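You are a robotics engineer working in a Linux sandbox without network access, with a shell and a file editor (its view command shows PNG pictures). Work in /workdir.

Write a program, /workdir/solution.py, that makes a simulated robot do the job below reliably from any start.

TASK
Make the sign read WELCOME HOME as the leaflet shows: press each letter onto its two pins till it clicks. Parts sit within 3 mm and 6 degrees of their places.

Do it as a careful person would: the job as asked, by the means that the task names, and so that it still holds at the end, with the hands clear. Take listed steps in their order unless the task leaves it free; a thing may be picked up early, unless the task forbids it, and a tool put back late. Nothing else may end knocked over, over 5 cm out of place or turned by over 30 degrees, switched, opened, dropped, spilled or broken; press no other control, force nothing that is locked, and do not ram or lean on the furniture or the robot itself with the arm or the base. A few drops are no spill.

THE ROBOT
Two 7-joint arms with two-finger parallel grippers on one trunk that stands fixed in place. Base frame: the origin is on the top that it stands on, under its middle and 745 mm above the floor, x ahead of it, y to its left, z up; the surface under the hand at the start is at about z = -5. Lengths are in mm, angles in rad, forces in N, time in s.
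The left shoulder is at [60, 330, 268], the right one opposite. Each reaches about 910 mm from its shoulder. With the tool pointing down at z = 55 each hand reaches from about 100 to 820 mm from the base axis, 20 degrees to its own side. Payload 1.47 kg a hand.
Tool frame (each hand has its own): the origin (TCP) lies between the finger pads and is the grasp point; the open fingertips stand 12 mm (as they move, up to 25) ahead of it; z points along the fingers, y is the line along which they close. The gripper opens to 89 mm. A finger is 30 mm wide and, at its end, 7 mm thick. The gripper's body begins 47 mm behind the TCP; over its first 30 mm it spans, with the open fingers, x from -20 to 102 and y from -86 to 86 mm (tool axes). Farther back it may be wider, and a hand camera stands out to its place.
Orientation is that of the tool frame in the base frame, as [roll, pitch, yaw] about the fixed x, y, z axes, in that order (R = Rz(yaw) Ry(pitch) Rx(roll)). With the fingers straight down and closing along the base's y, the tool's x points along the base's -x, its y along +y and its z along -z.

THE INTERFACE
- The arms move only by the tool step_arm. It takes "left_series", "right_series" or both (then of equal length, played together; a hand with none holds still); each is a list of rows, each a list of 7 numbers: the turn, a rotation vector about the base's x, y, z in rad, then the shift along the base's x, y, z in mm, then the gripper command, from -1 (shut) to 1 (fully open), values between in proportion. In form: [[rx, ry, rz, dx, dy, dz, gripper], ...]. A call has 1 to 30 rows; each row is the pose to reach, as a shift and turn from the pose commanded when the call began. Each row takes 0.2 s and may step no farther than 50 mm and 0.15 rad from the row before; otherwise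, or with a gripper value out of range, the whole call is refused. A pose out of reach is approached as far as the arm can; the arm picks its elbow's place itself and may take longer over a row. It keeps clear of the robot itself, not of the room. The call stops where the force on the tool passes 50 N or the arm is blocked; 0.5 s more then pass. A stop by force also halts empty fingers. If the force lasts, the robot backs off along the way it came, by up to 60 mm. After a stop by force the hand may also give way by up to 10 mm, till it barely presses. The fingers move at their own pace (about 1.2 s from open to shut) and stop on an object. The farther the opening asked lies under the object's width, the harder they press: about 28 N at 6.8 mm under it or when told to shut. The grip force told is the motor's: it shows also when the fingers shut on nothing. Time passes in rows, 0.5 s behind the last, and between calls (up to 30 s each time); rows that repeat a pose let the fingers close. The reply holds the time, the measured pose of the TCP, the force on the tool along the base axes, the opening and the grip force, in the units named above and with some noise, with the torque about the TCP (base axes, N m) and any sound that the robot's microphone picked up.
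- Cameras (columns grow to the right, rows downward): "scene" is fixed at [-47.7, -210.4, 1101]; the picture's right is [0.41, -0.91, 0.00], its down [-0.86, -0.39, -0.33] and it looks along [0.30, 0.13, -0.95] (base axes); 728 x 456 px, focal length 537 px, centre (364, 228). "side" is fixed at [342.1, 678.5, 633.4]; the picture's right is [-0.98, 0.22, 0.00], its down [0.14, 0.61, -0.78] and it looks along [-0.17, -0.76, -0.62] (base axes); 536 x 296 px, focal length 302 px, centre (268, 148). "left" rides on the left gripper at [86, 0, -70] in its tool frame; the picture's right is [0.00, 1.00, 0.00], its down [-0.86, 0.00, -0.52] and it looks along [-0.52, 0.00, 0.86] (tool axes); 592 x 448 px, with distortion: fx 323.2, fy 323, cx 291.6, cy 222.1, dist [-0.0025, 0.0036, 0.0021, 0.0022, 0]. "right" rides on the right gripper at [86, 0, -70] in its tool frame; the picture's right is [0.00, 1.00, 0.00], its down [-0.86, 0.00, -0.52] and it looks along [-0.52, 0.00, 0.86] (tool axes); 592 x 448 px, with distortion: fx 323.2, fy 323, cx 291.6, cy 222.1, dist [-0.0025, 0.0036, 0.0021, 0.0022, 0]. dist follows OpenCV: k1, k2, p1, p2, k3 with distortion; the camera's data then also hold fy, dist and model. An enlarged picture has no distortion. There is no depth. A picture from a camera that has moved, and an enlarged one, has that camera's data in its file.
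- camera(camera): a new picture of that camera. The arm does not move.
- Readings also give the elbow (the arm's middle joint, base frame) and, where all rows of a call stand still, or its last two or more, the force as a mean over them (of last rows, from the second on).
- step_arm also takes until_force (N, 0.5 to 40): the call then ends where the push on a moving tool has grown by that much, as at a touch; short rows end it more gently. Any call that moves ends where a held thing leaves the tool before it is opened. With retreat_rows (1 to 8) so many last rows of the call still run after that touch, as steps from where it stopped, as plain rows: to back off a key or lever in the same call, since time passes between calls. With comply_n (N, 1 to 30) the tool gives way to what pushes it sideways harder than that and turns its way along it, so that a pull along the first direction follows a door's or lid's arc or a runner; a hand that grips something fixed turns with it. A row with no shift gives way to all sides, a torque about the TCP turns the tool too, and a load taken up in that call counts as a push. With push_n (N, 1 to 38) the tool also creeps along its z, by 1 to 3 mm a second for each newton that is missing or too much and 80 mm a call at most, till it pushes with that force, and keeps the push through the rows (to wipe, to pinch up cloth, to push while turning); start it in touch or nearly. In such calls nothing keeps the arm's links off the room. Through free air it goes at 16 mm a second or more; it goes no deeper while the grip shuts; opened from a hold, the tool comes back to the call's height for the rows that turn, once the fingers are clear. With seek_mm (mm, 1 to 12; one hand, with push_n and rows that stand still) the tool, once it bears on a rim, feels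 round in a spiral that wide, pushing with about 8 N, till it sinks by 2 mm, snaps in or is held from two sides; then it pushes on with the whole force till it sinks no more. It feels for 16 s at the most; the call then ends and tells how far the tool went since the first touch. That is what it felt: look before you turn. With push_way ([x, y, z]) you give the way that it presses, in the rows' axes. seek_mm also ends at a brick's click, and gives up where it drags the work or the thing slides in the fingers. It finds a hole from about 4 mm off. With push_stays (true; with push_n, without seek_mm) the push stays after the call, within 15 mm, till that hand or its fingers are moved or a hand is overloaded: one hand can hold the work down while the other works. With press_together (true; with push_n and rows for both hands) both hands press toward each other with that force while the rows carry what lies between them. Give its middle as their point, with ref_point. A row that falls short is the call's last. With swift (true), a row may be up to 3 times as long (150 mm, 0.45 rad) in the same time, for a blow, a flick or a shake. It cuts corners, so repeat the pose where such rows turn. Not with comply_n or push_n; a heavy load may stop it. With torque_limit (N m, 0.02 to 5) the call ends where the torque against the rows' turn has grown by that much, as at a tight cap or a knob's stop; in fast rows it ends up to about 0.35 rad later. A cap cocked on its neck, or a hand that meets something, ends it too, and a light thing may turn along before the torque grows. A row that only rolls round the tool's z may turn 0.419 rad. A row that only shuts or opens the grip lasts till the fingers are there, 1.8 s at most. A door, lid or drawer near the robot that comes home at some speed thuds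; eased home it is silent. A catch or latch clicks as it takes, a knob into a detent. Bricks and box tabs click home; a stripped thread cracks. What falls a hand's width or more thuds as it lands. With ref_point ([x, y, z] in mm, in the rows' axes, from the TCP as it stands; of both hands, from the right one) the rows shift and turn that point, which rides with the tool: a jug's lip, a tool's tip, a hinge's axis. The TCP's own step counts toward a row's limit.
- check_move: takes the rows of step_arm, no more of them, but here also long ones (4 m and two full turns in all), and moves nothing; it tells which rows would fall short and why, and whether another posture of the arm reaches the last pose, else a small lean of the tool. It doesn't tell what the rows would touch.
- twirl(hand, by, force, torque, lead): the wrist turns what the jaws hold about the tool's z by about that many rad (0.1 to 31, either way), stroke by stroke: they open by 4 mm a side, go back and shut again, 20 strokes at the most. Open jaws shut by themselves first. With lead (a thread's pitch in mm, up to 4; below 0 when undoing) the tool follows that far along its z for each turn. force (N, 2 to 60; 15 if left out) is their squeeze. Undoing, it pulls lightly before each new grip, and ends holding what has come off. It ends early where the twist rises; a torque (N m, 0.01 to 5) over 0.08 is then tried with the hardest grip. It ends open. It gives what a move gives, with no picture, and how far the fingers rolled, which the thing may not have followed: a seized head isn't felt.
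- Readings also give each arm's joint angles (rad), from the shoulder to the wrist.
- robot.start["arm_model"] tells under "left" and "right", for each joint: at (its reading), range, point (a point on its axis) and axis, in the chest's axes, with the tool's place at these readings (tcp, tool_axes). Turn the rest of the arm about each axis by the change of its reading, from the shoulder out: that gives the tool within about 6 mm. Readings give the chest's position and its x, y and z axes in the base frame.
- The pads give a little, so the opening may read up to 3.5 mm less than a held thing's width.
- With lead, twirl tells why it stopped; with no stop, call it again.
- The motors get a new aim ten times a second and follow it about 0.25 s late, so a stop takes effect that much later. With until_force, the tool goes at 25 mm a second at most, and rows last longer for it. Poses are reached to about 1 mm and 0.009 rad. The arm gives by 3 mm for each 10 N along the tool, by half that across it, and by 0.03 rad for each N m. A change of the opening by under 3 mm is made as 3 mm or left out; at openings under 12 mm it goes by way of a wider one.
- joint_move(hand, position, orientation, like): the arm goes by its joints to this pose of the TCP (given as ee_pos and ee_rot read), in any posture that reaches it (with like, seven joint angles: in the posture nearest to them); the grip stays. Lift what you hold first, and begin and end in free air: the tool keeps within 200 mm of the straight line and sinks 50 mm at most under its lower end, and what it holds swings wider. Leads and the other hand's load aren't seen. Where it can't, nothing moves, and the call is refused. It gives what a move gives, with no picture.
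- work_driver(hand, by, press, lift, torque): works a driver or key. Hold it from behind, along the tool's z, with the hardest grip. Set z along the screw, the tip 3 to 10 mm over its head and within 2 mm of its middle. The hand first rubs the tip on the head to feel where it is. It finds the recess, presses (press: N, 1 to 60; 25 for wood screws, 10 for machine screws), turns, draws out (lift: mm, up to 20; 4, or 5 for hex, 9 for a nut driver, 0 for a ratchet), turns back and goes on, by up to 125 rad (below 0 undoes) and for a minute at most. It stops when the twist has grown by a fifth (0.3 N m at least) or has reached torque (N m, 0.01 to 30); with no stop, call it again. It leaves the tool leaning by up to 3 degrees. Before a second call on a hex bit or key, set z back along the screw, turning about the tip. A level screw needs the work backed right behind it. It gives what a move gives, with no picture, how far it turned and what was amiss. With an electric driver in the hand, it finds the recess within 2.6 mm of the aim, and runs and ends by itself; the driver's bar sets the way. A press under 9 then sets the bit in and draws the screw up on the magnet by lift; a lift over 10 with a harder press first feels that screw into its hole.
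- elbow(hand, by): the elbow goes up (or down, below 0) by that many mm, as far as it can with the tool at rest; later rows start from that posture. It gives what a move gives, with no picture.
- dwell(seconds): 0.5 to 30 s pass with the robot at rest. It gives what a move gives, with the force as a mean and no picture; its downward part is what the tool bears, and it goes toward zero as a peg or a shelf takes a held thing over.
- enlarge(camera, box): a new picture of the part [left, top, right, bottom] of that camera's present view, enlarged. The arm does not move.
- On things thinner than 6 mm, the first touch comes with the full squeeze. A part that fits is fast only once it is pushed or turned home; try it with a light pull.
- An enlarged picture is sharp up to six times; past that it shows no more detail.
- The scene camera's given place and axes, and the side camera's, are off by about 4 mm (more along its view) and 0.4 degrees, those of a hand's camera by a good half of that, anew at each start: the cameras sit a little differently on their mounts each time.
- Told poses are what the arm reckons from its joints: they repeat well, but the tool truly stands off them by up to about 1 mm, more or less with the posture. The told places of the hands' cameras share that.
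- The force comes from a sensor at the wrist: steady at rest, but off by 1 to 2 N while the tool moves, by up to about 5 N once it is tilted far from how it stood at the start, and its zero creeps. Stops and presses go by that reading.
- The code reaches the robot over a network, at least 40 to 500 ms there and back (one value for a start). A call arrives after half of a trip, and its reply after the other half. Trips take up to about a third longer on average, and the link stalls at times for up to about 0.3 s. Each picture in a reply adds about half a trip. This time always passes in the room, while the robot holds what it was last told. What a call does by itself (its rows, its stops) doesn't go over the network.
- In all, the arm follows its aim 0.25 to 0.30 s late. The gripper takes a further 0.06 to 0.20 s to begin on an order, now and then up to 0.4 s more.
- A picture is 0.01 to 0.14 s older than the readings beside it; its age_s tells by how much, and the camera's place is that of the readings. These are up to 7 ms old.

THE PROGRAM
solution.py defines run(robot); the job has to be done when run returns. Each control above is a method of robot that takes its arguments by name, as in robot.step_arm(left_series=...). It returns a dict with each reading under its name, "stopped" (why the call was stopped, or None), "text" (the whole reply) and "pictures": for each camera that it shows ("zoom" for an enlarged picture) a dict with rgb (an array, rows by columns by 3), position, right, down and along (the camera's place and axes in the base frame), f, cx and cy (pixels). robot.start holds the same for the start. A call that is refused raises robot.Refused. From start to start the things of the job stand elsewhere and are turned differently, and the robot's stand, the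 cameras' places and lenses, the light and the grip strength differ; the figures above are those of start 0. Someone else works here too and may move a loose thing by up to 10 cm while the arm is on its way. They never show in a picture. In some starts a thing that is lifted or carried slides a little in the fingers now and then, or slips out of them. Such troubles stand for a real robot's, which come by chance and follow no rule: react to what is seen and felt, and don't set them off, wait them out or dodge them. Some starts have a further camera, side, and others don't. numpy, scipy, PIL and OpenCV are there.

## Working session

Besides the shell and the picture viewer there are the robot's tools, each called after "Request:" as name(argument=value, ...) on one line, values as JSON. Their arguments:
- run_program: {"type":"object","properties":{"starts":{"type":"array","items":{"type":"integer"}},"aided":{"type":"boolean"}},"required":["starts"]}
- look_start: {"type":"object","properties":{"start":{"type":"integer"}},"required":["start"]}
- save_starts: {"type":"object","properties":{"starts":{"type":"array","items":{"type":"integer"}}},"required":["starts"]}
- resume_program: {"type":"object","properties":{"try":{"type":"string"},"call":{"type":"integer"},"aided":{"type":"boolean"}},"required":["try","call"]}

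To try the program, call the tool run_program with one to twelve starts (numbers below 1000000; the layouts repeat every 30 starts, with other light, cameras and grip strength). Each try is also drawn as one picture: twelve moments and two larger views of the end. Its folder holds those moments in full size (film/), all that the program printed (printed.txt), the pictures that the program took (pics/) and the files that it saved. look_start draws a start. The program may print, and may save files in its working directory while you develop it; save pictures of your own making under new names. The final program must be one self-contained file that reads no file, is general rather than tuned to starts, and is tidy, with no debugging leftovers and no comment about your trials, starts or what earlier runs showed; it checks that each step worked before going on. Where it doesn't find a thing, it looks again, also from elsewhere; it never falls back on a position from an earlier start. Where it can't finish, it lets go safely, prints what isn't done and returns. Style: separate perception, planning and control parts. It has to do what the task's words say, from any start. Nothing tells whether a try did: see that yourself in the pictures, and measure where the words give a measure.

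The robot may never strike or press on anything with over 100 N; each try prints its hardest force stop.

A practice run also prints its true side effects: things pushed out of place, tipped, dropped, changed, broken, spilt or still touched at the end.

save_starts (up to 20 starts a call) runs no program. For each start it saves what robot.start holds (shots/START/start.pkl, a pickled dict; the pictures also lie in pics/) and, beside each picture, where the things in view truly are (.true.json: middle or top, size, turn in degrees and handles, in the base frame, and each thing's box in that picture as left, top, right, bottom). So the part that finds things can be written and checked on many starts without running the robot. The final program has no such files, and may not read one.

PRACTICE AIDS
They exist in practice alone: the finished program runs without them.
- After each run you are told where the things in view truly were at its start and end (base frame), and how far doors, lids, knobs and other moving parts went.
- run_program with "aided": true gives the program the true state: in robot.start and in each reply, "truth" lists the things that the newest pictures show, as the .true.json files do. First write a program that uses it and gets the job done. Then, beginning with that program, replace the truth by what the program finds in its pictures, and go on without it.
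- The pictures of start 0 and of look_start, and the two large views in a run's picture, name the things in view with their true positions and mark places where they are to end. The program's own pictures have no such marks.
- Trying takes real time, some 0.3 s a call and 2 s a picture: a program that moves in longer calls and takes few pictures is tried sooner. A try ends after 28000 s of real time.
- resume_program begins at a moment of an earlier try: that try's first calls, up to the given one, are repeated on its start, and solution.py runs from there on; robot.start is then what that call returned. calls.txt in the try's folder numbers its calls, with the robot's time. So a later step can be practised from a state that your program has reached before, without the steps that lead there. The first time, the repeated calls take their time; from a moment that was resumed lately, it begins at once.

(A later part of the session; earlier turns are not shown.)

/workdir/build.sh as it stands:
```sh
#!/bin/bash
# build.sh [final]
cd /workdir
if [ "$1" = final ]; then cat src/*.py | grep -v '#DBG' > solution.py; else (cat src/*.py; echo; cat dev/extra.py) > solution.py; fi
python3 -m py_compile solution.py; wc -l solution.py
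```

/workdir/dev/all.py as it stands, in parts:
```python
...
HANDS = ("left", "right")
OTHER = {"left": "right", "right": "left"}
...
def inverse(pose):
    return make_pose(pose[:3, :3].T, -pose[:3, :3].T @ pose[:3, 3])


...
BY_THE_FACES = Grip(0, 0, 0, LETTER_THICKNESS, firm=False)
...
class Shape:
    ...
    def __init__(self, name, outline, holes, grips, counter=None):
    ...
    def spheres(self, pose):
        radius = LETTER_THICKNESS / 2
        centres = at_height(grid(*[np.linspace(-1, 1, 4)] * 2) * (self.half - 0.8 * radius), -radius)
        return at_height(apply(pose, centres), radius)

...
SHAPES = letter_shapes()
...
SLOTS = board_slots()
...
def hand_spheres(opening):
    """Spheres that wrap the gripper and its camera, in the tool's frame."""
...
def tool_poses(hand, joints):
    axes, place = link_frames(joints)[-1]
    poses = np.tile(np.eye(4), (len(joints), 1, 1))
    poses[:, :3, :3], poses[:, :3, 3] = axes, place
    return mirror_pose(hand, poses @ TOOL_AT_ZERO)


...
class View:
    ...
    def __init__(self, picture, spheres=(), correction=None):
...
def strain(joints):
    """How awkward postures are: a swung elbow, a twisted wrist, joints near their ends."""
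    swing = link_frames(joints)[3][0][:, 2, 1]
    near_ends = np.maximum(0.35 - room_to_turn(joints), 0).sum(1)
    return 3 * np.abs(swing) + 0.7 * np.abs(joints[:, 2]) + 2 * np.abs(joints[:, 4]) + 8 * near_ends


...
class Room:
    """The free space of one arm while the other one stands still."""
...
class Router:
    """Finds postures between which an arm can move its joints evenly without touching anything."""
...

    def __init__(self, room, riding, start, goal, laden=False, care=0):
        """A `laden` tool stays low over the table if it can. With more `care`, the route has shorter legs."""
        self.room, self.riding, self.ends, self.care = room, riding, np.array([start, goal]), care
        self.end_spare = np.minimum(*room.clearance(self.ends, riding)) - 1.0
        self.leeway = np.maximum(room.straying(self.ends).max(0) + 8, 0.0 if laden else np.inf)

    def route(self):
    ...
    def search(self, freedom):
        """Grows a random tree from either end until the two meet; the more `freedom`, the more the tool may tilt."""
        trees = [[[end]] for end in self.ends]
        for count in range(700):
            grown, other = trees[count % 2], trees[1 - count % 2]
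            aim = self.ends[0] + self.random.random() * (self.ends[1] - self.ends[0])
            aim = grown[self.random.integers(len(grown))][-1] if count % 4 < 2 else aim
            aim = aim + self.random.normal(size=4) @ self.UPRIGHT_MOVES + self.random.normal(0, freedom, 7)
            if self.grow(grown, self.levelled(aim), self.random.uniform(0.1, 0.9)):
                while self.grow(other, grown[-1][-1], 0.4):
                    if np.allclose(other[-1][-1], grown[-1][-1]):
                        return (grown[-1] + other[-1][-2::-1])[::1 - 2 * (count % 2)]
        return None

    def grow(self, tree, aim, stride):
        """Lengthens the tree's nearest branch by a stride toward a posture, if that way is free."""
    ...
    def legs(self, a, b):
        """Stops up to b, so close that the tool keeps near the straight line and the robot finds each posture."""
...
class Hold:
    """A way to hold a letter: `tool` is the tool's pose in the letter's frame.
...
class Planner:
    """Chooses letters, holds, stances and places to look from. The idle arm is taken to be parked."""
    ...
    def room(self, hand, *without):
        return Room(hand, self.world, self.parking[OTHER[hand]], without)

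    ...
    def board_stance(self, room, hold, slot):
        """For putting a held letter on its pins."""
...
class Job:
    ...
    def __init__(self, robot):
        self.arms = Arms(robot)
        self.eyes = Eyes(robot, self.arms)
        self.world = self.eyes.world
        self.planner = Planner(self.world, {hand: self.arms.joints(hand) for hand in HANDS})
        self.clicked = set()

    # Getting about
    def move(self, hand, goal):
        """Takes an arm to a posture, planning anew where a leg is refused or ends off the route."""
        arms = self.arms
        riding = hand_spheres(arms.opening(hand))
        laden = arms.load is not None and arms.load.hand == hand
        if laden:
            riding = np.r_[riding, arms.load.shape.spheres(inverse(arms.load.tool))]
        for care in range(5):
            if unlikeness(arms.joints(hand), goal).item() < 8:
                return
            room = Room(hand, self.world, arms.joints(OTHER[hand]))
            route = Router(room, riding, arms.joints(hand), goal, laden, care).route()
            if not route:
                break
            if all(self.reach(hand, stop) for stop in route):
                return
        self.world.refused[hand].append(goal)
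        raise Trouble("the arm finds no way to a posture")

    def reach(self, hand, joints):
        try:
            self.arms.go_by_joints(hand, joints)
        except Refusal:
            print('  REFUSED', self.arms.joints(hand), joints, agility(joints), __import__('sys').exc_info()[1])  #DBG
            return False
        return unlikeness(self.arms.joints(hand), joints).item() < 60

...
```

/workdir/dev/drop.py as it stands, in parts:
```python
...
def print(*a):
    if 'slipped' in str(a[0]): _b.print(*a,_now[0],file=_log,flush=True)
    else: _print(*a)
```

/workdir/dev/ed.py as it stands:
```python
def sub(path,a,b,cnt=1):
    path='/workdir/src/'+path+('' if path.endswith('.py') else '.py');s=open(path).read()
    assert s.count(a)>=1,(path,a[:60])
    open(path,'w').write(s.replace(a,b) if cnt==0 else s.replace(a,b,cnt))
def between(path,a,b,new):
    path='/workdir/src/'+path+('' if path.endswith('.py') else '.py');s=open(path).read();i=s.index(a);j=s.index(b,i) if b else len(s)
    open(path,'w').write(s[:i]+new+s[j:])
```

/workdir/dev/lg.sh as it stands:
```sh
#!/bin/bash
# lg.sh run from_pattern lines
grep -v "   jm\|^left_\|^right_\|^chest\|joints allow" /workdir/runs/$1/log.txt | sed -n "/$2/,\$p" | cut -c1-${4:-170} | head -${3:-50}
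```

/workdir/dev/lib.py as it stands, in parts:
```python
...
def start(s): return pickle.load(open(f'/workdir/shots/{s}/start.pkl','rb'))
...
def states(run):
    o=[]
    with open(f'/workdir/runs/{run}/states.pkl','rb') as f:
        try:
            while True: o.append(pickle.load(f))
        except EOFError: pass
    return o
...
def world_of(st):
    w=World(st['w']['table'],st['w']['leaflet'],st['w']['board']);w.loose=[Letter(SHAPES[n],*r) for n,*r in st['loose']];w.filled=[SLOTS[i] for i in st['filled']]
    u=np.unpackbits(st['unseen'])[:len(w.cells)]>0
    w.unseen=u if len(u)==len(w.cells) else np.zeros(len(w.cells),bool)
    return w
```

Request:
run_program(starts=[234,235,236,237,238,239,243,247,249,253,271,277])

```text
start 234: the program ran to its end; ended at 886 s after 425 calls; force stops 0; side effects: none; picture: runs/029_start234/film.png
truly, at the start (base frame, mm): sign board middle [259.0, -62.0, 9.0], turned -87.0 degrees; wooden w letter middle [31.0, -146.0, 4.0], turned 118.0 degrees; wooden e letter middle [394.0, 77.0, 4.0], turned 45.0 degrees; wooden l letter middle [556.0, -348.0, 4.0], turned -90.0 degrees; wooden c letter middle [264.0, 277.0, 4.0], turned 27.0 degrees; wooden o letter middle [352.0, -382.0, 4.0], turned -74.0 degrees; wooden m letter middle [57.0, 182.0, 4.0], turned 171.0 degrees; wooden h letter middle [397.0, 396.0, 4.0], turned 2.0 degrees; wooden o letter middle [403.0, 225.0, 4.0], turned 129.0 degrees; wooden m letter middle [224.0, -457.0, 4.0], turned -114.0 degrees; wooden e letter middle [140.0, 235.0, 4.0], turned 94.0 degrees; sign leaflet middle [543.0, -28.0, 128.0], turned -87.0 degrees
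truly, at the end (base frame, mm): sign board middle [259.0, -62.0, 9.0], turned -87.0 degrees; wooden w letter middle [291.0, 101.0, 20.0], turned -87.0 degrees; wooden e letter middle [295.0, 41.0, 20.0], turned -87.0 degrees; wooden l letter middle [298.0, -7.0, 20.0], turned -86.0 degrees; wooden c letter middle [301.0, -59.0, 20.0], turned -87.0 degrees; wooden o letter middle [215.0, -35.0, 20.0], turned 93.0 degrees; wooden m letter middle [308.0, -175.0, 20.0], turned -87.0 degrees; wooden e letter middle [222.0, -151.0, 20.0], turned -87.0 degrees; wooden h letter middle [212.0, 20.0, 20.0], turned -86.0 degrees; wooden o letter middle [304.0, -116.0, 20.0], turned -87.0 degrees; wooden m letter middle [219.0, -95.0, 20.0], turned -87.0 degrees; wooden e letter middle [311.0, -231.0, 20.0], turned -87.0 degrees
W (1w): the fingers did not get hold of it. 28.4
W (1w): the arm finds no way to a posture. 60.8
W (1w): the arm finds no way to a posture. 98.0
W (1w): the arm finds no way to a posture. 98.0
W (1w): the arm finds no way to a posture. 98.0
RESULT 11 11 881.2
The sign reads WELCOME HOME.
real 1000 cpu 134

start 235: the program ran to its end; ended at 593 s after 368 calls; force stops 0; side effects: none; picture: runs/029_start235/film.png
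truly, at the start (base frame, mm): sign board middle [231.0, -98.0, 3.0], turned 88.0 degrees; wooden w letter middle [465.0, -524.0, -2.0], turned -24.0 degrees; wooden e letter middle [346.0, 182.0, -2.0], turned -23.0 degrees; wooden l letter middle [391.0, -186.0, -2.0], turned 23.0 degrees; wooden c letter middle [464.0, 191.0, -2.0], turned -104.0 degrees; wooden o letter middle [436.0, -280.0, -2.0], turned 86.0 degrees; wooden m letter middle [18.0, 102.0, -2.0], turned 173.0 degrees; wooden e letter middle [435.0, -425.0, -2.0], turned -12.0 degrees; wooden h letter middle [318.0, 360.0, -2.0], turned -12.0 degrees; wooden o letter middle [222.0, 332.0, -2.0], turned 147.0 degrees; wooden m letter middle [189.0, -419.0, -2.0], turned 170.0 degrees; wooden e letter middle [546.0, 299.0, -2.0], turned -159.0 degrees; sign leaflet middle [585.0, -124.0, 123.0], turned -85.0 degrees
truly, at the end (base frame, mm): sign board middle [231.0, -98.0, 3.0], turned 88.0 degrees; wooden w letter middle [183.0, -257.0, 15.0], turned 88.0 degrees; wooden e letter middle [185.0, -197.0, 15.0], turned 87.0 degrees; wooden l letter middle [187.0, -149.0, 15.0], turned 88.0 degrees; wooden c letter middle [189.0, -97.0, 15.0], turned 87.0 degrees; wooden o letter middle [191.0, -40.0, 15.0], turned 88.0 degrees; wooden m letter middle [194.0, 20.0, 15.0], turned 88.0 degrees; wooden e letter middle [276.0, -13.0, 15.0], turned 88.0 degrees; wooden h letter middle [270.0, -184.0, 15.0], turned -92.0 degrees; wooden o letter middle [272.0, -129.0, 15.0], turned 88.0 degrees; wooden m letter middle [274.0, -69.0, 15.0], turned 88.0 degrees; wooden e letter middle [196.0, 76.0, 15.0], turned 88.0 degrees
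RESULT 11 11 589.1
The sign reads WELCOME HOME.
real 675 cpu 52

start 236: the program ran to its end; ended at 667 s after 333 calls; force stops 0; side effects: none; picture: runs/029_start236/film.png
truly, at the start (base frame, mm): sign board middle [308.0, -124.0, 4.0], turned -93.0 degrees; wooden w letter middle [221.0, -409.0, -1.0], turned 86.0 degrees; wooden e letter middle [323.0, 174.0, -1.0], turned 34.0 degrees; wooden l letter middle [166.0, -491.0, -1.0], turned -45.0 degrees; wooden c letter middle [469.0, 230.0, -1.0], turned 41.0 degrees; wooden o letter middle [384.0, -435.0, -1.0], turned -26.0 degrees; wooden m letter middle [133.0, -105.0, -1.0], turned -12.0 degrees; wooden e letter middle [251.0, -514.0, -1.0], turned 168.0 degrees; wooden h letter middle [473.0, -20.0, -1.0], turned -16.0 degrees; wooden o letter middle [171.0, 128.0, -1.0], turned 73.0 degrees; wooden m letter middle [145.0, -247.0, -1.0], turned -172.0 degrees; wooden e letter middle [493.0, 333.0, -1.0], turned -53.0 degrees; sign leaflet middle [605.0, -130.0, 123.0], turned -95.0 degrees
truly, at the end (base frame, mm): sign board middle [308.0, -124.0, 4.0], turned -93.0 degrees; wooden w letter middle [358.0, 35.0, 15.0], turned -93.0 degrees; wooden e letter middle [355.0, -25.0, 15.0], turned -93.0 degrees; wooden l letter middle [353.0, -73.0, 15.0], turned -93.0 degrees; wooden c letter middle [350.0, -125.0, 15.0], turned -93.0 degrees; wooden o letter middle [347.0, -182.0, 15.0], turned 87.0 degrees; wooden m letter middle [344.0, -242.0, 15.0], turned -93.0 degrees; wooden e letter middle [262.0, -208.0, 15.0], turned -93.0 degrees; wooden h letter middle [270.0, -37.0, 15.0], turned -93.0 degrees; wooden o letter middle [268.0, -92.0, 15.0], turned -93.0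 degrees; wooden m letter middle [265.0, -152.0, 15.0], turned -93.0 degrees; wooden e letter middle [341.0, -298.0, 15.0], turned -93.0 degrees
E (7w): it slipped out of the fingers. 350.0
RESULT 11 11 661.5
The sign reads WELCOME HOME.
real 742 cpu 56

start 237: the program ran to its end; ended at 600 s after 319 calls; force stops 0; side effects: none; picture: runs/029_start237/film.png
truly, at the start (base frame, mm): sign board middle [313.0, -165.0, 11.0], turned -81.0 degrees; wooden w letter middle [221.0, -508.0, 6.0], turned 39.0 degrees; wooden e letter middle [123.0, 213.0, 6.0], turned -117.0 degrees; wooden l letter middle [507.0, -386.0, 6.0], turned -69.0 degrees; wooden c letter middle [462.0, -77.0, 6.0], turned -160.0 degrees; wooden o letter middle [614.0, -432.0, 6.0], turned -20.0 degrees; wooden m letter middle [389.0, 160.0, 6.0], turned 135.0 degrees; wooden e letter middle [396.0, -467.0, 6.0], turned -174.0 degrees; wooden h letter middle [129.0, 120.0, 6.0], turned -17.0 degrees; wooden o letter middle [463.0, 319.0, 6.0], turned -167.0 degrees; wooden m letter middle [299.0, -461.0, 6.0], turned 176.0 degrees; wooden e letter middle [266.0, 251.0, 6.0], turned 170.0 degrees; sign leaflet middle [629.0, -121.0, 131.0], turned -86.0 degrees
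truly, at the end (base frame, mm): sign board middle [313.0, -165.0, 11.0], turned -81.0 degrees; wooden w letter middle [330.0, 0.0, 22.0], turned -81.0 degrees; wooden e letter middle [285.0, -257.0, 22.0], turned -81.0 degrees; wooden l letter middle [346.0, -106.0, 22.0], turned -81.0 degrees; wooden c letter middle [354.0, -158.0, 22.0], turned -81.0 degrees; wooden o letter middle [363.0, -214.0, 22.0], turned -81.0 degrees; wooden m letter middle [372.0, -273.0, 22.0], turned -82.0 degrees; wooden e letter middle [339.0, -59.0, 22.0], turned -81.0 degrees; wooden h letter middle [259.0, -88.0, 22.0], turned 99.0 degrees; wooden o letter middle [267.0, -142.0, 22.0], turned 99.0 degrees; wooden m letter middle [276.0, -202.0, 22.0], turned -81.0 degrees; wooden e letter middle [381.0, -329.0, 22.0], turned -81.0 degrees
M (6w): it slipped out of the fingers. 248.6
RESULT 11 11 595.8
The sign reads WELCOME HOME.
real 697 cpu 51

start 238: the program ran to its end; ended at 679 s after 350 calls; force stops 0; side effects: none; picture: runs/029_start238/film.png
truly, at the start (base frame, mm): sign board middle [264.0, 14.0, 8.0], turned -92.0 degrees; wooden w letter middle [376.0, -341.0, 3.0], turned -117.0 degrees; wooden e letter middle [387.0, 345.0, 3.0], turned 42.0 degrees; wooden l letter middle [361.0, -453.0, 3.0], turned -94.0 degrees; wooden c letter middle [177.0, 322.0, 3.0], turned 15.0 degrees; wooden o letter middle [347.0, -264.0, 3.0], turned 83.0 degrees; wooden m letter middle [330.0, 488.0, 3.0], turned -141.0 degrees; wooden e letter middle [-23.0, -230.0, 3.0], turned -164.0 degrees; wooden h letter middle [414.0, 40.0, 3.0], turned 36.0 degrees; wooden o letter middle [474.0, 297.0, 3.0], turned -3.0 degrees; wooden m letter middle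 [163.0, -351.0, 3.0], turned -81.0 degrees; wooden e letter middle [197.0, 447.0, 3.0], turned -4.0 degrees; sign leaflet middle [573.0, -39.0, 127.0], turned -94.0 degrees
truly, at the end (base frame, mm): sign board middle [264.0, 14.0, 8.0], turned -92.0 degrees; wooden w letter middle [312.0, 174.0, 19.0], turned -92.0 degrees; wooden e letter middle [310.0, 114.0, 19.0], turned -92.0 degrees; wooden l letter middle [308.0, 66.0, 19.0], turned -92.0 degrees; wooden c letter middle [306.0, 14.0, 19.0], turned -92.0 degrees; wooden o letter middle [304.0, -43.0, 19.0], turned -92.0 degrees; wooden m letter middle [301.0, -103.0, 19.0], turned -93.0 degrees; wooden e letter middle [219.0, -70.0, 19.0], turned -92.0 degrees; wooden h letter middle [225.0, 101.0, 19.0], turned 88.0 degrees; wooden o letter middle [223.0, 46.0, 19.0], turned 88.0 degrees; wooden m letter middle [221.0, -14.0, 19.0], turned -92.0 degrees; wooden e letter middle [299.0, -159.0, 19.0], turned -92.0 degrees
RESULT 11 11 673.8
The sign reads WELCOME HOME.
real 773 cpu 61

start 239: the program ran to its end; ended at 656 s after 327 calls; force stops 0; side effects: none; picture: runs/029_start239/film.png
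truly, at the start (base frame, mm): sign board middle [330.0, -56.0, 12.0], turned -84.0 degrees; wooden w letter middle [226.0, -402.0, 7.0], turned -117.0 degrees; wooden e letter middle [294.0, 356.0, 7.0], turned -178.0 degrees; wooden l letter middle [519.0, -406.0, 7.0], turned -100.0 degrees; wooden c letter middle [154.0, 185.0, 7.0], turned 18.0 degrees; wooden o letter middle [470.0, -561.0, 7.0], turned -90.0 degrees; wooden m letter middle [467.0, 411.0, 7.0], turned 82.0 degrees; wooden e letter middle [447.0, -334.0, 7.0], turned 163.0 degrees; wooden h letter middle [475.0, -90.0, 7.0], turned -47.0 degrees; wooden o letter middle [347.0, 221.0, 7.0], turned -76.0 degrees; wooden m letter middle [374.0, -556.0, 7.0], turned -175.0 degrees; wooden e letter middle [445.0, 326.0, 7.0], turned 115.0 degrees; sign leaflet middle [624.0, -9.0, 131.0], turned -84.0 degrees
truly, at the end (base frame, mm): sign board middle [330.0, -55.0, 12.0], turned -84.0 degrees; wooden w letter middle [355.0, 109.0, 23.0], turned -84.0 degrees; wooden e letter middle [297.0, -146.0, 23.0], turned -84.0 degrees; wooden l letter middle [366.0, 2.0, 23.0], turned -84.0 degrees; wooden c letter middle [372.0, -50.0, 23.0], turned -84.0 degrees; wooden o letter middle [285.0, -30.0, 23.0], turned 96.0 degrees; wooden m letter middle [384.0, -166.0, 23.0], turned -84.0 degrees; wooden e letter middle [390.0, -222.0, 23.0], turned -84.0 degrees; wooden h letter middle [280.0, 24.0, 23.0], turned -84.0 degrees; wooden o letter middle [378.0, -107.0, 23.0], turned 96.0 degrees; wooden m letter middle [292.0, -90.0, 23.0], turned -84.0 degrees; wooden e letter middle [361.0, 49.0, 23.0], turned -84.0 degrees
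RESULT 11 11 650.3
The sign reads WELCOME HOME.
real 713 cpu 46

start 243: the program ran to its end; ended at 868 s after 408 calls; force stops 0; side effects: none; picture: runs/029_start243/film.png
truly, at the start (base frame, mm): sign board middle [320.0, -51.0, 7.0], turned -93.0 degrees; wooden w letter middle [50.0, -428.0, 2.0], turned 10.0 degrees; wooden e letter middle [300.0, 318.0, 2.0], turned 7.0 degrees; wooden l letter middle [184.0, -307.0, 2.0], turned 140.0 degrees; wooden c letter middle [83.0, 123.0, 2.0], turned 159.0 degrees; wooden o letter middle [48.0, -102.0, 2.0], turned 171.0 degrees; wooden m letter middle [476.0, 218.0, 2.0], turned -146.0 degrees; wooden e letter middle [237.0, -535.0, 2.0], turned 75.0 degrees; wooden h letter middle [95.0, 23.0, 2.0], turned 73.0 degrees; wooden o letter middle [379.0, 265.0, 2.0], turned -139.0 degrees; wooden m letter middle [31.0, -204.0, 2.0], turned 22.0 degrees; wooden e letter middle [251.0, 402.0, 2.0], turned -145.0 degrees; sign leaflet middle [558.0, -63.0, 126.0], turned -92.0 degrees
truly, at the end (base frame, mm): sign board middle [319.0, -51.0, 7.0], turned -93.0 degrees; wooden w letter middle [371.0, 107.0, 18.0], turned -94.0 degrees; wooden e letter middle [367.0, 47.0, 18.0], turned -93.0 degrees; wooden l letter middle [365.0, -1.0, 18.0], turned -93.0 degrees; wooden c letter middle [361.0, -53.0, 18.0], turned -93.0 degrees; wooden o letter middle [279.0, -19.0, 18.0], turned 86.0 degrees; wooden m letter middle [354.0, -170.0, 18.0], turned -93.0 degrees; wooden e letter middle [351.0, -225.0, 18.0], turned -93.0 degrees; wooden h letter middle [283.0, 36.0, 18.0], turned 87.0 degrees; wooden o letter middle [358.0, -110.0, 18.0], turned -93.0 degrees; wooden m letter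 middle [276.0, -79.0, 18.0], turned -93.0 degrees; wooden e letter middle [272.0, -135.0, 18.0], turned -93.0 degrees
E (2w): it slipped out of the fingers. 115.7
H (1h): it slipped out of the fingers. 545.7
O (2h): it slipped out of the fingers. 649.4
RESULT 11 11 861.1
The sign reads WELCOME HOME.
real 927 cpu 77

start 247: the program ran to its end; ended at 721 s after 381 calls; force stops 0; side effects: none; picture: runs/029_start247/film.png
truly, at the start (base frame, mm): sign board middle [292.0, 90.0, 12.0], turned -87.0 degrees; wooden w letter middle [60.0, -99.0, 7.0], turned -51.0 degrees; wooden e letter middle [10.0, 430.0, 7.0], turned 170.0 degrees; wooden l letter middle [478.0, -244.0, 7.0], turned 169.0 degrees; wooden c letter middle [427.0, 386.0, 7.0], turned 120.0 degrees; wooden o letter middle [104.0, 87.0, 7.0], turned -5.0 degrees; wooden m letter middle [310.0, 439.0, 7.0], turned -172.0 degrees; wooden e letter middle [56.0, -186.0, 7.0], turned 23.0 degrees; wooden h letter middle [200.0, 359.0, 7.0], turned 67.0 degrees; wooden o letter middle [317.0, 531.0, 7.0], turned 149.0 degrees; wooden m letter middle [347.0, -409.0, 7.0], turned 8.0 degrees; wooden e letter middle [125.0, 439.0, 7.0], turned 77.0 degrees; sign leaflet middle [551.0, 69.0, 131.0], turned -87.0 degrees
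truly, at the end (base frame, mm): sign board middle [292.0, 91.0, 12.0], turned -87.0 degrees; wooden w letter middle [326.0, 253.0, 23.0], turned -87.0 degrees; wooden e letter middle [329.0, 193.0, 23.0], turned -87.0 degrees; wooden l letter middle [331.0, 146.0, 23.0], turned -87.0 degrees; wooden c letter middle [334.0, 94.0, 23.0], turned -87.0 degrees; wooden o letter middle [249.0, 118.0, 23.0], turned 93.0 degrees; wooden m letter middle [252.0, 58.0, 23.0], turned -88.0 degrees; wooden e letter middle [254.0, 2.0, 23.0], turned -87.0 degrees; wooden h letter middle [246.0, 173.0, 23.0], turned 93.0 degrees; wooden o letter middle [337.0, 37.0, 23.0], turned -87.0 degrees; wooden m letter middle [340.0, -23.0, 23.0], turned -87.0 degrees; wooden e letter middle [342.0, -79.0, 23.0], turned -87.0 degrees
E (2w): the arm finds no way to a posture. 64.5
E (2w): it slipped out of the fingers. 100.4
M (3h): it slipped out of the fingers. 590.9
RESULT 11 11 716.1
The sign reads WELCOME HOME.
real 856 cpu 97

start 249: the program ran to its end; ended at 646 s after 321 calls; force stops 0; side effects: none; picture: runs/029_start249/film.png
truly, at the start (base frame, mm): sign board middle [310.0, -119.0, 5.0], turned -47.0 degrees; wooden w letter middle [453.0, -464.0, 0.0], turned 144.0 degrees; wooden e letter middle [-129.0, -120.0, 0.0], turned -85.0 degrees; wooden l letter middle [557.0, -254.0, 0.0], turned -74.0 degrees; wooden c letter middle [257.0, 174.0, 0.0], turned 69.0 degrees; wooden o letter middle [642.0, -336.0, 0.0], turned 133.0 degrees; wooden m letter middle [135.0, 180.0, 0.0], turned -3.0 degrees; wooden e letter middle [309.0, -430.0, 0.0], turned -121.0 degrees; wooden h letter middle [299.0, 243.0, 0.0], turned -136.0 degrees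; wooden o letter middle [104.0, 47.0, 0.0], turned -44.0 degrees; wooden m letter middle [732.0, -353.0, 0.0], turned 38.0 degrees; wooden e letter middle [6.0, -112.0, 0.0], turned -72.0 degrees; sign leaflet middle [498.0, 44.0, 125.0], turned -45.0 degrees
truly, at the end (base frame, mm): sign board middle [310.0, -119.0, 5.0], turned -47.0 degrees; wooden w letter middle [232.0, 28.0, 16.0], turned -47.0 degrees; wooden e letter middle [272.0, -16.0, 16.0], turned -47.0 degrees; wooden l letter middle [305.0, -52.0, 16.0], turned -47.0 degrees; wooden c letter middle [340.0, -90.0, 16.0], turned -47.0 degrees; wooden o letter middle [378.0, -132.0, 16.0], turned 133.0 degrees; wooden m letter middle [299.0, -170.0, 16.0], turned -48.0 degrees; wooden e letter middle [457.0, -217.0, 16.0], turned -47.0 degrees; wooden h letter middle [222.0, -85.0, 16.0], turned 133.0 degrees; wooden o letter middle [259.0, -126.0, 16.0], turned 133.0 degrees; wooden m letter middle [419.0, -176.0, 16.0], turned -47.0 degrees; wooden e letter middle [337.0, -211.0, 16.0], turned -47.0 degrees; sign leaflet middle [498.0, 44.0, 125.0], turned -45.0 degrees
M (3h): it slipped out of the fingers. 533.3
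RESULT 11 11 641.3
The sign reads WELCOME HOME.
real 761 cpu 74

start 253: the program ran to its end; ended at 912 s after 440 calls; force stops 0; side effects: none; picture: runs/029_start253/film.png
truly, at the start (base frame, mm): sign board middle [215.0, -18.0, 3.0], turned -88.0 degrees; wooden w letter middle [266.0, -441.0, -2.0], turned 46.0 degrees; wooden e letter middle [181.0, 340.0, -2.0], turned -100.0 degrees; wooden l letter middle [366.0, -142.0, -2.0], turned 91.0 degrees; wooden c letter middle [182.0, 428.0, -2.0], turned 96.0 degrees; wooden o letter middle [180.0, -493.0, -2.0], turned -56.0 degrees; wooden m letter middle [70.0, -152.0, -2.0], turned 20.0 degrees; wooden e letter middle [-37.0, -220.0, -2.0], turned -158.0 degrees; wooden h letter middle [400.0, 392.0, -2.0], turned -24.0 degrees; wooden o letter middle [260.0, 286.0, -2.0], turned 12.0 degrees; wooden m letter middle [235.0, -325.0, -2.0], turned -146.0 degrees; wooden e letter middle [173.0, 252.0, -2.0], turned 168.0 degrees; sign leaflet middle [500.0, -18.0, 123.0], turned -88.0 degrees
truly, at the end (base frame, mm): sign board middle [215.0, -18.0, 3.0], turned -88.0 degrees; wooden w letter middle [252.0, 145.0, 15.0], turned -88.0 degrees; wooden e letter middle [176.0, -105.0, 15.0], turned -88.0 degrees; wooden l letter middle [255.0, 37.0, 15.0], turned -89.0 degrees; wooden c letter middle [257.0, -15.0, 15.0], turned -88.0 degrees; wooden o letter middle [172.0, 11.0, 15.0], turned 91.0 degrees; wooden m letter middle [174.0, -49.0, 15.0], turned -88.0 degrees; wooden e letter middle [262.0, -188.0, 15.0], turned -88.0 degrees; wooden h letter middle [171.0, 66.0, 15.0], turned 92.0 degrees; wooden o letter middle [259.0, -72.0, 15.0], turned -88.0 degrees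; wooden m letter middle [260.0, -132.0, 15.0], turned -88.0 degrees; wooden e letter middle [254.0, 85.0, 15.0], turned -88.0 degrees
C (4w): it slipped out of the fingers. 273.7
O (5w): it slipped out of the fingers. 359.8
O (2h): it slipped out of the fingers. 675.9
RESULT 11 11 906.4
The sign reads WELCOME HOME.
real 977 cpu 98

start 271: the program ran to its end; ended at 722 s after 355 calls; force stops 0; side effects: none; picture: runs/029_start271/film.png
truly, at the start (base frame, mm): sign board middle [335.0, 244.0, 7.0], turned 99.0 degrees; wooden w letter middle [143.0, 28.0, 2.0], turned -136.0 degrees; wooden e letter middle [152.0, 365.0, 2.0], turned -12.0 degrees; wooden l letter middle [229.0, -113.0, 2.0], turned -166.0 degrees; wooden c letter middle [562.0, 572.0, 2.0], turned -52.0 degrees; wooden o letter middle [119.0, -64.0, 2.0], turned 126.0 degrees; wooden m letter middle [139.0, 222.0, 2.0], turned 169.0 degrees; wooden e letter middle [359.0, -203.0, 2.0], turned -28.0 degrees; wooden h letter middle [287.0, 625.0, 2.0], turned -172.0 degrees; wooden o letter middle [371.0, 537.0, 2.0], turned -139.0 degrees; wooden m letter middle [469.0, -178.0, 2.0], turned 20.0 degrees; wooden e letter middle [93.0, 477.0, 2.0], turned 16.0 degrees; sign leaflet middle [608.0, 174.0, 127.0], turned -89.0 degrees
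truly, at the end (base frame, mm): sign board middle [335.0, 244.0, 7.0], turned 99.0 degrees; wooden w letter middle [320.0, 78.0, 18.0], turned 99.0 degrees; wooden e letter middle [362.0, 336.0, 18.0], turned 99.0 degrees; wooden l letter middle [302.0, 185.0, 18.0], turned 99.0 degrees; wooden c letter middle [294.0, 236.0, 18.0], turned 99.0 degrees; wooden o letter middle [381.0, 222.0, 18.0], turned 100.0 degrees; wooden m letter middle [371.0, 281.0, 18.0], turned 99.0 degrees; wooden e letter middle [310.0, 137.0, 18.0], turned 99.0 degrees; wooden h letter middle [390.0, 167.0, 18.0], turned -81.0 degrees; wooden o letter middle [284.0, 292.0, 18.0], turned -81.0 degrees; wooden m letter middle [274.0, 352.0, 18.0], turned 100.0 degrees; wooden e letter middle [265.0, 407.0, 18.0], turned 99.0 degrees
RESULT 11 11 718.4
The sign reads WELCOME HOME.
real 780 cpu 64

start 277: the program ran to its end; ended at 813 s after 362 calls; force stops 0; side effects: none; picture: runs/029_start277/film.png
truly, at the start (base frame, mm): sign board middle [292.0, 90.0, 4.0], turned -87.0 degrees; wooden w letter middle [60.0, -99.0, -1.0], turned -51.0 degrees; wooden e letter middle [10.0, 430.0, -1.0], turned 170.0 degrees; wooden l letter middle [478.0, -244.0, -1.0], turned 169.0 degrees; wooden c letter middle [427.0, 386.0, -1.0], turned 120.0 degrees; wooden o letter middle [104.0, 87.0, -1.0], turned -5.0 degrees; wooden m letter middle [310.0, 439.0, -1.0], turned -172.0 degrees; wooden e letter middle [56.0, -186.0, -1.0], turned 23.0 degrees; wooden h letter middle [200.0, 359.0, -1.0], turned 67.0 degrees; wooden o letter middle [317.0, 531.0, -1.0], turned 149.0 degrees; wooden m letter middle [347.0, -409.0, -1.0], turned 8.0 degrees; wooden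 e letter middle [125.0, 439.0, -1.0], turned 77.0 degrees; sign leaflet middle [551.0, 69.0, 124.0], turned -87.0 degrees
truly, at the end (base frame, mm): sign board middle [292.0, 91.0, 4.0], turned -87.0 degrees; wooden w letter middle [326.0, 254.0, 16.0], turned -88.0 degrees; wooden e letter middle [329.0, 194.0, 16.0], turned -87.0 degrees; wooden l letter middle [331.0, 146.0, 16.0], turned -87.0 degrees; wooden c letter middle [334.0, 94.0, 16.0], turned -87.0 degrees; wooden o letter middle [249.0, 118.0, 16.0], turned -87.0 degrees; wooden m letter middle [252.0, 58.0, 16.0], turned -87.0 degrees; wooden e letter middle [255.0, 2.0, 16.0], turned -87.0 degrees; wooden h letter middle [246.0, 173.0, 16.0], turned 93.0 degrees; wooden o letter middle [337.0, 37.0, 16.0], turned 93.0 degrees; wooden m letter middle [340.0, -23.0, 16.0], turned -87.0 degrees; wooden e letter middle [343.0, -79.0, 16.0], turned -87.0 degrees
E (4h): the arm finds no way to a posture. 697.7
RESULT 11 11 807.7
The sign reads WELCOME HOME.
real 908 cpu 93
```

```bash
cd /workdir; for s in 234 247 277; do echo == $s; grep -v "^left_\|^right_\|^chest\|joints allow\|^head" runs/029_start$s/log.txt | grep -B5 -A3 "finds no way" | sed 's/the robot refused a move//; s/Trouble with . (letter . of [A-Z]*)//' | cut -c1-170; done
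```

```text
== 234
  REFUSED [ 0.48 -0.43  1.05  2.78 -2.52 -0.68  0.5 ] [ 0.52 -0.43  1.04  2.78 -2.54 -0.68  0.75] 0.17025588371191158 : it found no way there; nothing moved
   jm right [  16. -154.   72.] [ 0.5  -0.43  1.04  2.78 -2.53 -0.68  0.59] off 9.0 dq 0.09 t 60.8
  REFUSED [ 0.47 -0.46  1.06  2.79 -2.49 -0.7   0.55] [ 0.52 -0.43  1.04  2.78 -2.54 -0.68  0.75] 0.17025588371191158 : it found no way there; nothing moved
  REFUSED [ 0.47 -0.46  1.06  2.79 -2.49 -0.7   0.55] [ 0.48 -0.45  1.06  2.79 -2.5  -0.69  0.63] 0.17592103423651567 : it found no way there; nothing moved
  REFUSED [ 0.47 -0.46  1.06  2.79 -2.49 -0.7   0.55] [ 0.48 -0.45  1.06  2.79 -2.5  -0.69  0.63] 0.17592103423651567 : it found no way there; nothing moved
W (1w): the arm finds no way to a posture. 60.8
 pick [ -19.26 -170.47   10.71] 111 right 1 lie 1 lean 0.0 play 14.0 cost 1.0 8.1
   jm right [ 221. -197.  103.] [-0.19 -0.27  0.3   2.8  -2.49 -0.69  1.01] off 1.0 dq 0.76 t 68.4
   jm right [ 266. -321.  100.] [-0.55 -0.17 -0.11  2.8  -2.49 -0.69  1.25] off 5.0 dq 0.42 t 70.2
--
   jm right [ -14. -167.   73.] [-2.45  0.35 -2.27  2.82 -2.5  -0.68  2.57] off 11.0 dq 0.51 t 88.1
   jm right [ -13. -188.   73.] [-2.29  0.47 -2.24  2.85 -2.55 -0.69  2.42] off 13.0 dq 0.2 t 89.4
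  seen [ -19.91 -170.78   11.26] 0.99 0.002
  grip 0.5 27.8 F [-0.3, 0.1, 0.3] off [-0.18 -0.37  0.34]
 mount 0.1
W (1w): the arm finds no way to a posture. 98.0
 mount 1.6
W (1w): the arm finds no way to a posture. 98.0
 mount 2.5
W (1w): the arm finds no way to a posture. 98.0
 lay [99.38 84.39 -2.75] 0.1
   jm right [ -71. -236.   61.] [-2.12  0.41 -2.13  2.88 -2.41 -0.7   1.99] off 9.0 dq 0.37 t 129.6
   jm right [ -98. -278.   56.] [-1.98  0.35 -2.07  2.89 -2.34 -0.69  1.75] off 4.0 dq 0.21 t 131.2
== 247
   jm right [326. 253.  92.] [ 1.15  0.72 -0.    1.41  0.    1.02 -2.05] off 2.0 dq 4.71 t 55.5
  heard snap 63.2
  tip press right [-0.05  0.15  2.72] [-0.1, -1.2, 1.5] True
SLOT E 64.5
 pick [  56.81 -186.66   14.17] 24 right 1 lie 1 lean 0.0 play 14.0 cost 1.5 8.7
E (2w): the arm finds no way to a posture. 64.5
 pick [ 16.82 429.07  11.8 ] 170 left 2 lie 1 lean 0.5 play 14.0 cost 5.3 2.0
   jm right [ 484. -140.  276.] [ 0.42 -0.04  0.01  1.95 -0.    1.24 -1.02] off 3.0 dq 1.02 t 90.4
   jm right [ 299. -404.  300.] [-0.3  -0.81  0.    2.49  0.    1.46 -0.  ] off 3.0 dq 1.02 t 92.3
== 277
  tip press left [0.07 0.4  3.16] [-0.5, 0.9, 2.1] True
SLOT E 691.1
 pick [  55.72 -185.71    9.95] 23 right 1 lie 1 lean 0.0 play 14.0 cost 1.5 9.0
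   jm left [373. 368. 196.] [-0.13 -0.5   0.01  2.61  0.01  1.04 -0.68] off 4.0 dq 1.07 t 695.5
   jm left [151. 563. 300.] [-1.2  -0.81  0.    2.49  0.    1.46 -0.  ] off 8.0 dq 1.08 t 697.7
E (4h): the arm finds no way to a posture. 697.7
 pick [  55.72 -185.71    9.95] 23 right 0 lie 1 lean 0.5 play 14.0 cost 4.5 3.4
   jm right [  87. -172.   76.] [ 1.01 -0.49  0.02  2.98  0.33  1.1   0.4 ] off 4.0 dq 1.3 t 718.6
  seen [  57.37 -186.35    9.78] 0.95 0.003
```

```bash
cd /workdir/dev && cat > e79.py <<'EOF'
from ed import *
sub('30_plan','''    def __init__(self, room, riding, start, goal, laden=False, care=0):
        """A `laden` tool stays low over the table if it can. With more `care`, the route has shorter legs."""
        self.room, self.riding, self.ends, self.care = room, riding, np.array([start, goal]), care
''','''    def __init__(self, room, riding, start, goal, laden=False, care=0, trail=()):
        """A `laden` tool stays low over the table if it can. With more `care`, the route has shorter legs.

        `trail` holds the postures by which the arm came, the latest first.
        """
        self.room, self.riding, self.ends = room, riding, np.array([start, goal])
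        self.care, self.trail = care, trail
''')
sub('30_plan','''        trees = [[[end]] for end in self.ends]
''','''        trees = [[[end]] for end in self.ends]
        for joints in self.trail:
            self.grow(trees[0], joints, np.inf)
''')
sub('50_task','''        self.clicked = set()
''','''        self.trails = {hand: collections.deque(maxlen=24) for hand in HANDS}
        self.clicked = set()
''')
sub('50_task','goal, laden, care).route()','goal, laden, care, self.trails[hand]).route()')
sub('50_task','''    def reach(self, hand, joints):
''','''    def reach(self, hand, joints):
        self.trails[hand].appendleft(self.arms.joints(hand))
''')
sub('50_task','''        self.world.refused[hand].append(goal)
''','''        if route or strain(goal[None]) > strain(arms.joints(hand)[None]):
            self.world.refused[hand].append(goal)
''')
EOF
python3 e79.py; cat > t46.py <<'EOF'
from lib import *
run,t0,k='029_start234',98.1,0
S=states(run);past=[s for s in S if s['t']<t0];st=past[-1];w=world_of(st);p=Planner(w,S[0]['q']);l=st['load'];h=l[1]
H=Hold(SHAPES[l[0]],l[1],(SHAPES[l[0]].grips+[BY_THE_FACES])[l[2]],*l[3:]);s=p.board_stance(p.room(h),H,SLOTS[k])
riding=np.r_[hand_spheres(50),H.shape.spheres(inverse(H.tool))];room=Room(h,w,st['q'][OTHER[h]])
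trail=[x['q'][h] for x in past if x['t']<89][::-1][:24]
for tr in (trail,trail,trail,(),()):
    t=time.time();r=Router(room,riding,st['q'][h],s.joints,True,0,tr).route();print(len(tr),r and (len(r),tool_poses(h,np.array(r))[:,2,3].max().round()),f'{time.time()-t:.1f}s')
EOF
python3 t46.py; ../dev/lg.sh 029_start234 "SLOT W" 8 120
```

```text
24 (26, np.float64(200.0)) 5.4s
24 (27, np.float64(170.0)) 4.7s
24 (24, np.float64(200.0)) 4.9s
0 (23, np.float64(261.0)) 8.6s
0 (16, np.float64(80.0)) 13.7s
SLOT W 13.3
 pick [  34.85 -146.33   13.97] 118 right 2 lie 1 lean 0.2 play 14.0 cost 2.5 4.4
  seen [  31.28 -146.16   11.21] 0.98 0.003
  STOP short [ 0.76 -2.05 -7.87] time_s: 26.9
head pan, tilt: [-0.295, 1.147]
stopped in row 7 (right hand): the force on the tool changed by as much as was asked; the commanded pose now lies on the
W (1w): the fingers did not get hold of it. 28.4
 pick [  31.28 -146.16   11.21] 118 right 3 lie 1 lean 0.0 play 14.0 cost 2.0 7.1
```

```bash
cd /workdir && ./build.sh final && awk 'length>120{print FNR": "$0}' solution.py; grep -n "print(\|open(\|truth\|pickle\|DBG\|__import__" solution.py; grep -n -i "#.*\(start\|trial\|run\b\|tries\|earlier\)" solution.py; python3 - <<'EOF'
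import ast,re,collections
s=open('/workdir/solution.py').read();t=ast.parse(s)
loads=collections.Counter([n.id for n in ast.walk(t) if isinstance(n,ast.Name) and isinstance(n.ctx,ast.Load)]+[n.attr for n in ast.walk(t) if isinstance(n,ast.Attribute) and isinstance(n.ctx,ast.Load)])
defs=[n.name for n in ast.walk(t) if isinstance(n,(ast.FunctionDef,ast.ClassDef))]+[n.attr for n in ast.walk(t) if isinstance(n,ast.Attribute) and isinstance(n.ctx,ast.Store)]+[m.id for n in t.body if isinstance(n,ast.Assign) for m in ast.walk(n) if isinstance(m,ast.Name) and isinstance(m.ctx,ast.Store)]+[(a.asname or a.name) for n in t.body if isinstance(n,(ast.Import,ast.ImportFrom)) for a in n.names]
print('unused',sorted({d for d in defs if not loads[d]}))
for f in ast.walk(t):
    if isinstance(f,ast.FunctionDef):
        L={n.id for n in ast.walk(f) if isinstance(n,ast.Name) and isinstance(n.ctx,ast.Load)}
        u=({n.id for n in ast.walk(f) if isinstance(n,ast.Name) and isinstance(n.ctx,ast.Store)}|{a.arg for a in f.args.args})-L-{'_','self'}
        if u: print(f.name,u)
print('blank runs',[s[:m.start()].count('\n')+1 for m in re.finditer(r'\n{4,}',s)],'short gaps',[s[:m.start()].count('\n')+1 for m in re.finditer(r'[^\n]\n\n?(?=(def|class) )',s) if not s[:m.start()+1].split('\n')[-1].startswith(('@','#'))])
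EOF
```

```text
2420 solution.py
1166:                 if np.linalg.norm(self.cells - spot, axis=1).min() < 40 and (np.abs(ground[:2]) + 12 < TABLE_HALF).all()]
2345:                print(f"Trouble with {slot.name}: {trouble}.")
2409:        print(f"No letter is put on: {trouble}.")
2414:        print("The sign reads WELCOME HOME.")
2417:            print(f"Not clicked on: {names_of(job.to_do())}; {trouble}.")
2419:            print(f"Every letter has clicked, but {trouble}.")
unused ['BOARD_CORNERS', '__init__', 'run']
match_pins {'view'}
blank runs [] short gaps []
```

```bash
cd /workdir && ls src dev && cat build.sh && grep -n "BOARD_CORNERS" -r src && grep -n "match_pins" -r src && grep -n -B8 -A4 "np.linalg.norm(self.cells - spot" src/24_world.py
```

```text
dev:
a.txt
all.py
b.txt
ba.py
ba2.py
carry.sh
carve.py
cases.pkl
drop.py
dry.sh
e1.py
e10.py
e11.py
e2.py
e3.py
e4.py
e5.py
e6.py
e7.py
e70.py
e71.py
e72.py
e73.py
e74.py
e75.py
e76.py
e77.py
e78.py
e79.py
e8.py
e9.py
ed.py
extra.py
fing.py
kin0.py
lg.sh
lib.py
m.png
m1.png
m2.png
m3.png
mont.py
ov0.png
ov18.png
ov27.png
ov9.png
overview.py
p.py
param.txt
rect_letters.py
resume.txt
room.py
shapes.py
show.py
src_ctx6
t1.py
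t10.py
t11.py
t12.py
t13.py
t14.py
t15.py
t16.py
t17.py
t18.py
t19.py
t2.py
t20.py
t21.py
t22.py
t23.py
t24.py
t25.py
t26.py
t27.py
t28.py
t29.py
t3.py
t30.py
t31.py
t32.py
t33.py
t34.py
t35.py
t36.py
t37.py
t38.py
t39.py
t4.py
t40.py
t41.py
t42.py
t43.py
t44.py
t45.py
t46.py
t5.py
t6.py
t7.py
t8.py
t9.py
tables.pkl
views.pkl
x1.py
xlib.py

src:
00_head.py
10_models.py
11_arm.py
20_view.py
21_scene.py
22_pins.py
23_letters.py
24_world.py
30_plan.py
40_control.py
50_task.py
#!/bin/bash
# build.sh [final]
cd /workdir
if [ "$1" = final ]; then cat src/*.py | grep -v '#DBG' > solution.py; else (cat src/*.py; echo; cat dev/extra.py) > solution.py; fi
python3 -m py_compile solution.py; wc -l solution.py
src/10_models.py:193:BOARD_CORNERS = at_height(rectangle(*BOARD_HALF))
src/24_world.py:198:        board, count = match_pins(view, feet, world.board, pins, turns, 30)
src/24_world.py:217:        board, count = match_pins(view, feet, world.board, pins, [0.0], 10)
src/22_pins.py:59:def match_pins(view, feet, board, pins, turns, within):
117-    def unexplained(self, view, letters):
118-        """Spots of the table where a picture shows something pale that is none of these letters, nor a mounted one."""
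119-        known = [apply(letter.pose, letter.shape.corners) for letter in letters]
120-        known += [apply(self.seat(slot), slot.shape.corners) for slot in self.filled]
121-        known += [at_height(rectangle(*PLATE_HALF[:2]) + (SHOULDER * MIRROR[hand])[:2]) for hand in HANDS]
122-        spots = pale_spots(view, self.table[2, 3] + 2 * LETTER_THICKNESS, known)
123-        behind = [apply(inverse(self.table), view.on_plane(view.project(spot), self.table[2, 3])) for spot in spots]
124-        return [spot for spot, ground in zip(spots, behind)
125:                if np.linalg.norm(self.cells - spot, axis=1).min() < 40 and (np.abs(ground[:2]) + 12 < TABLE_HALF).all()]
126-
127-    def is_another(self, letter):
128-        """Whether what looks like this letter is a mounted one, or a known one of another shape."""
129-        poses = [self.seat(slot) for slot in self.filled]
```

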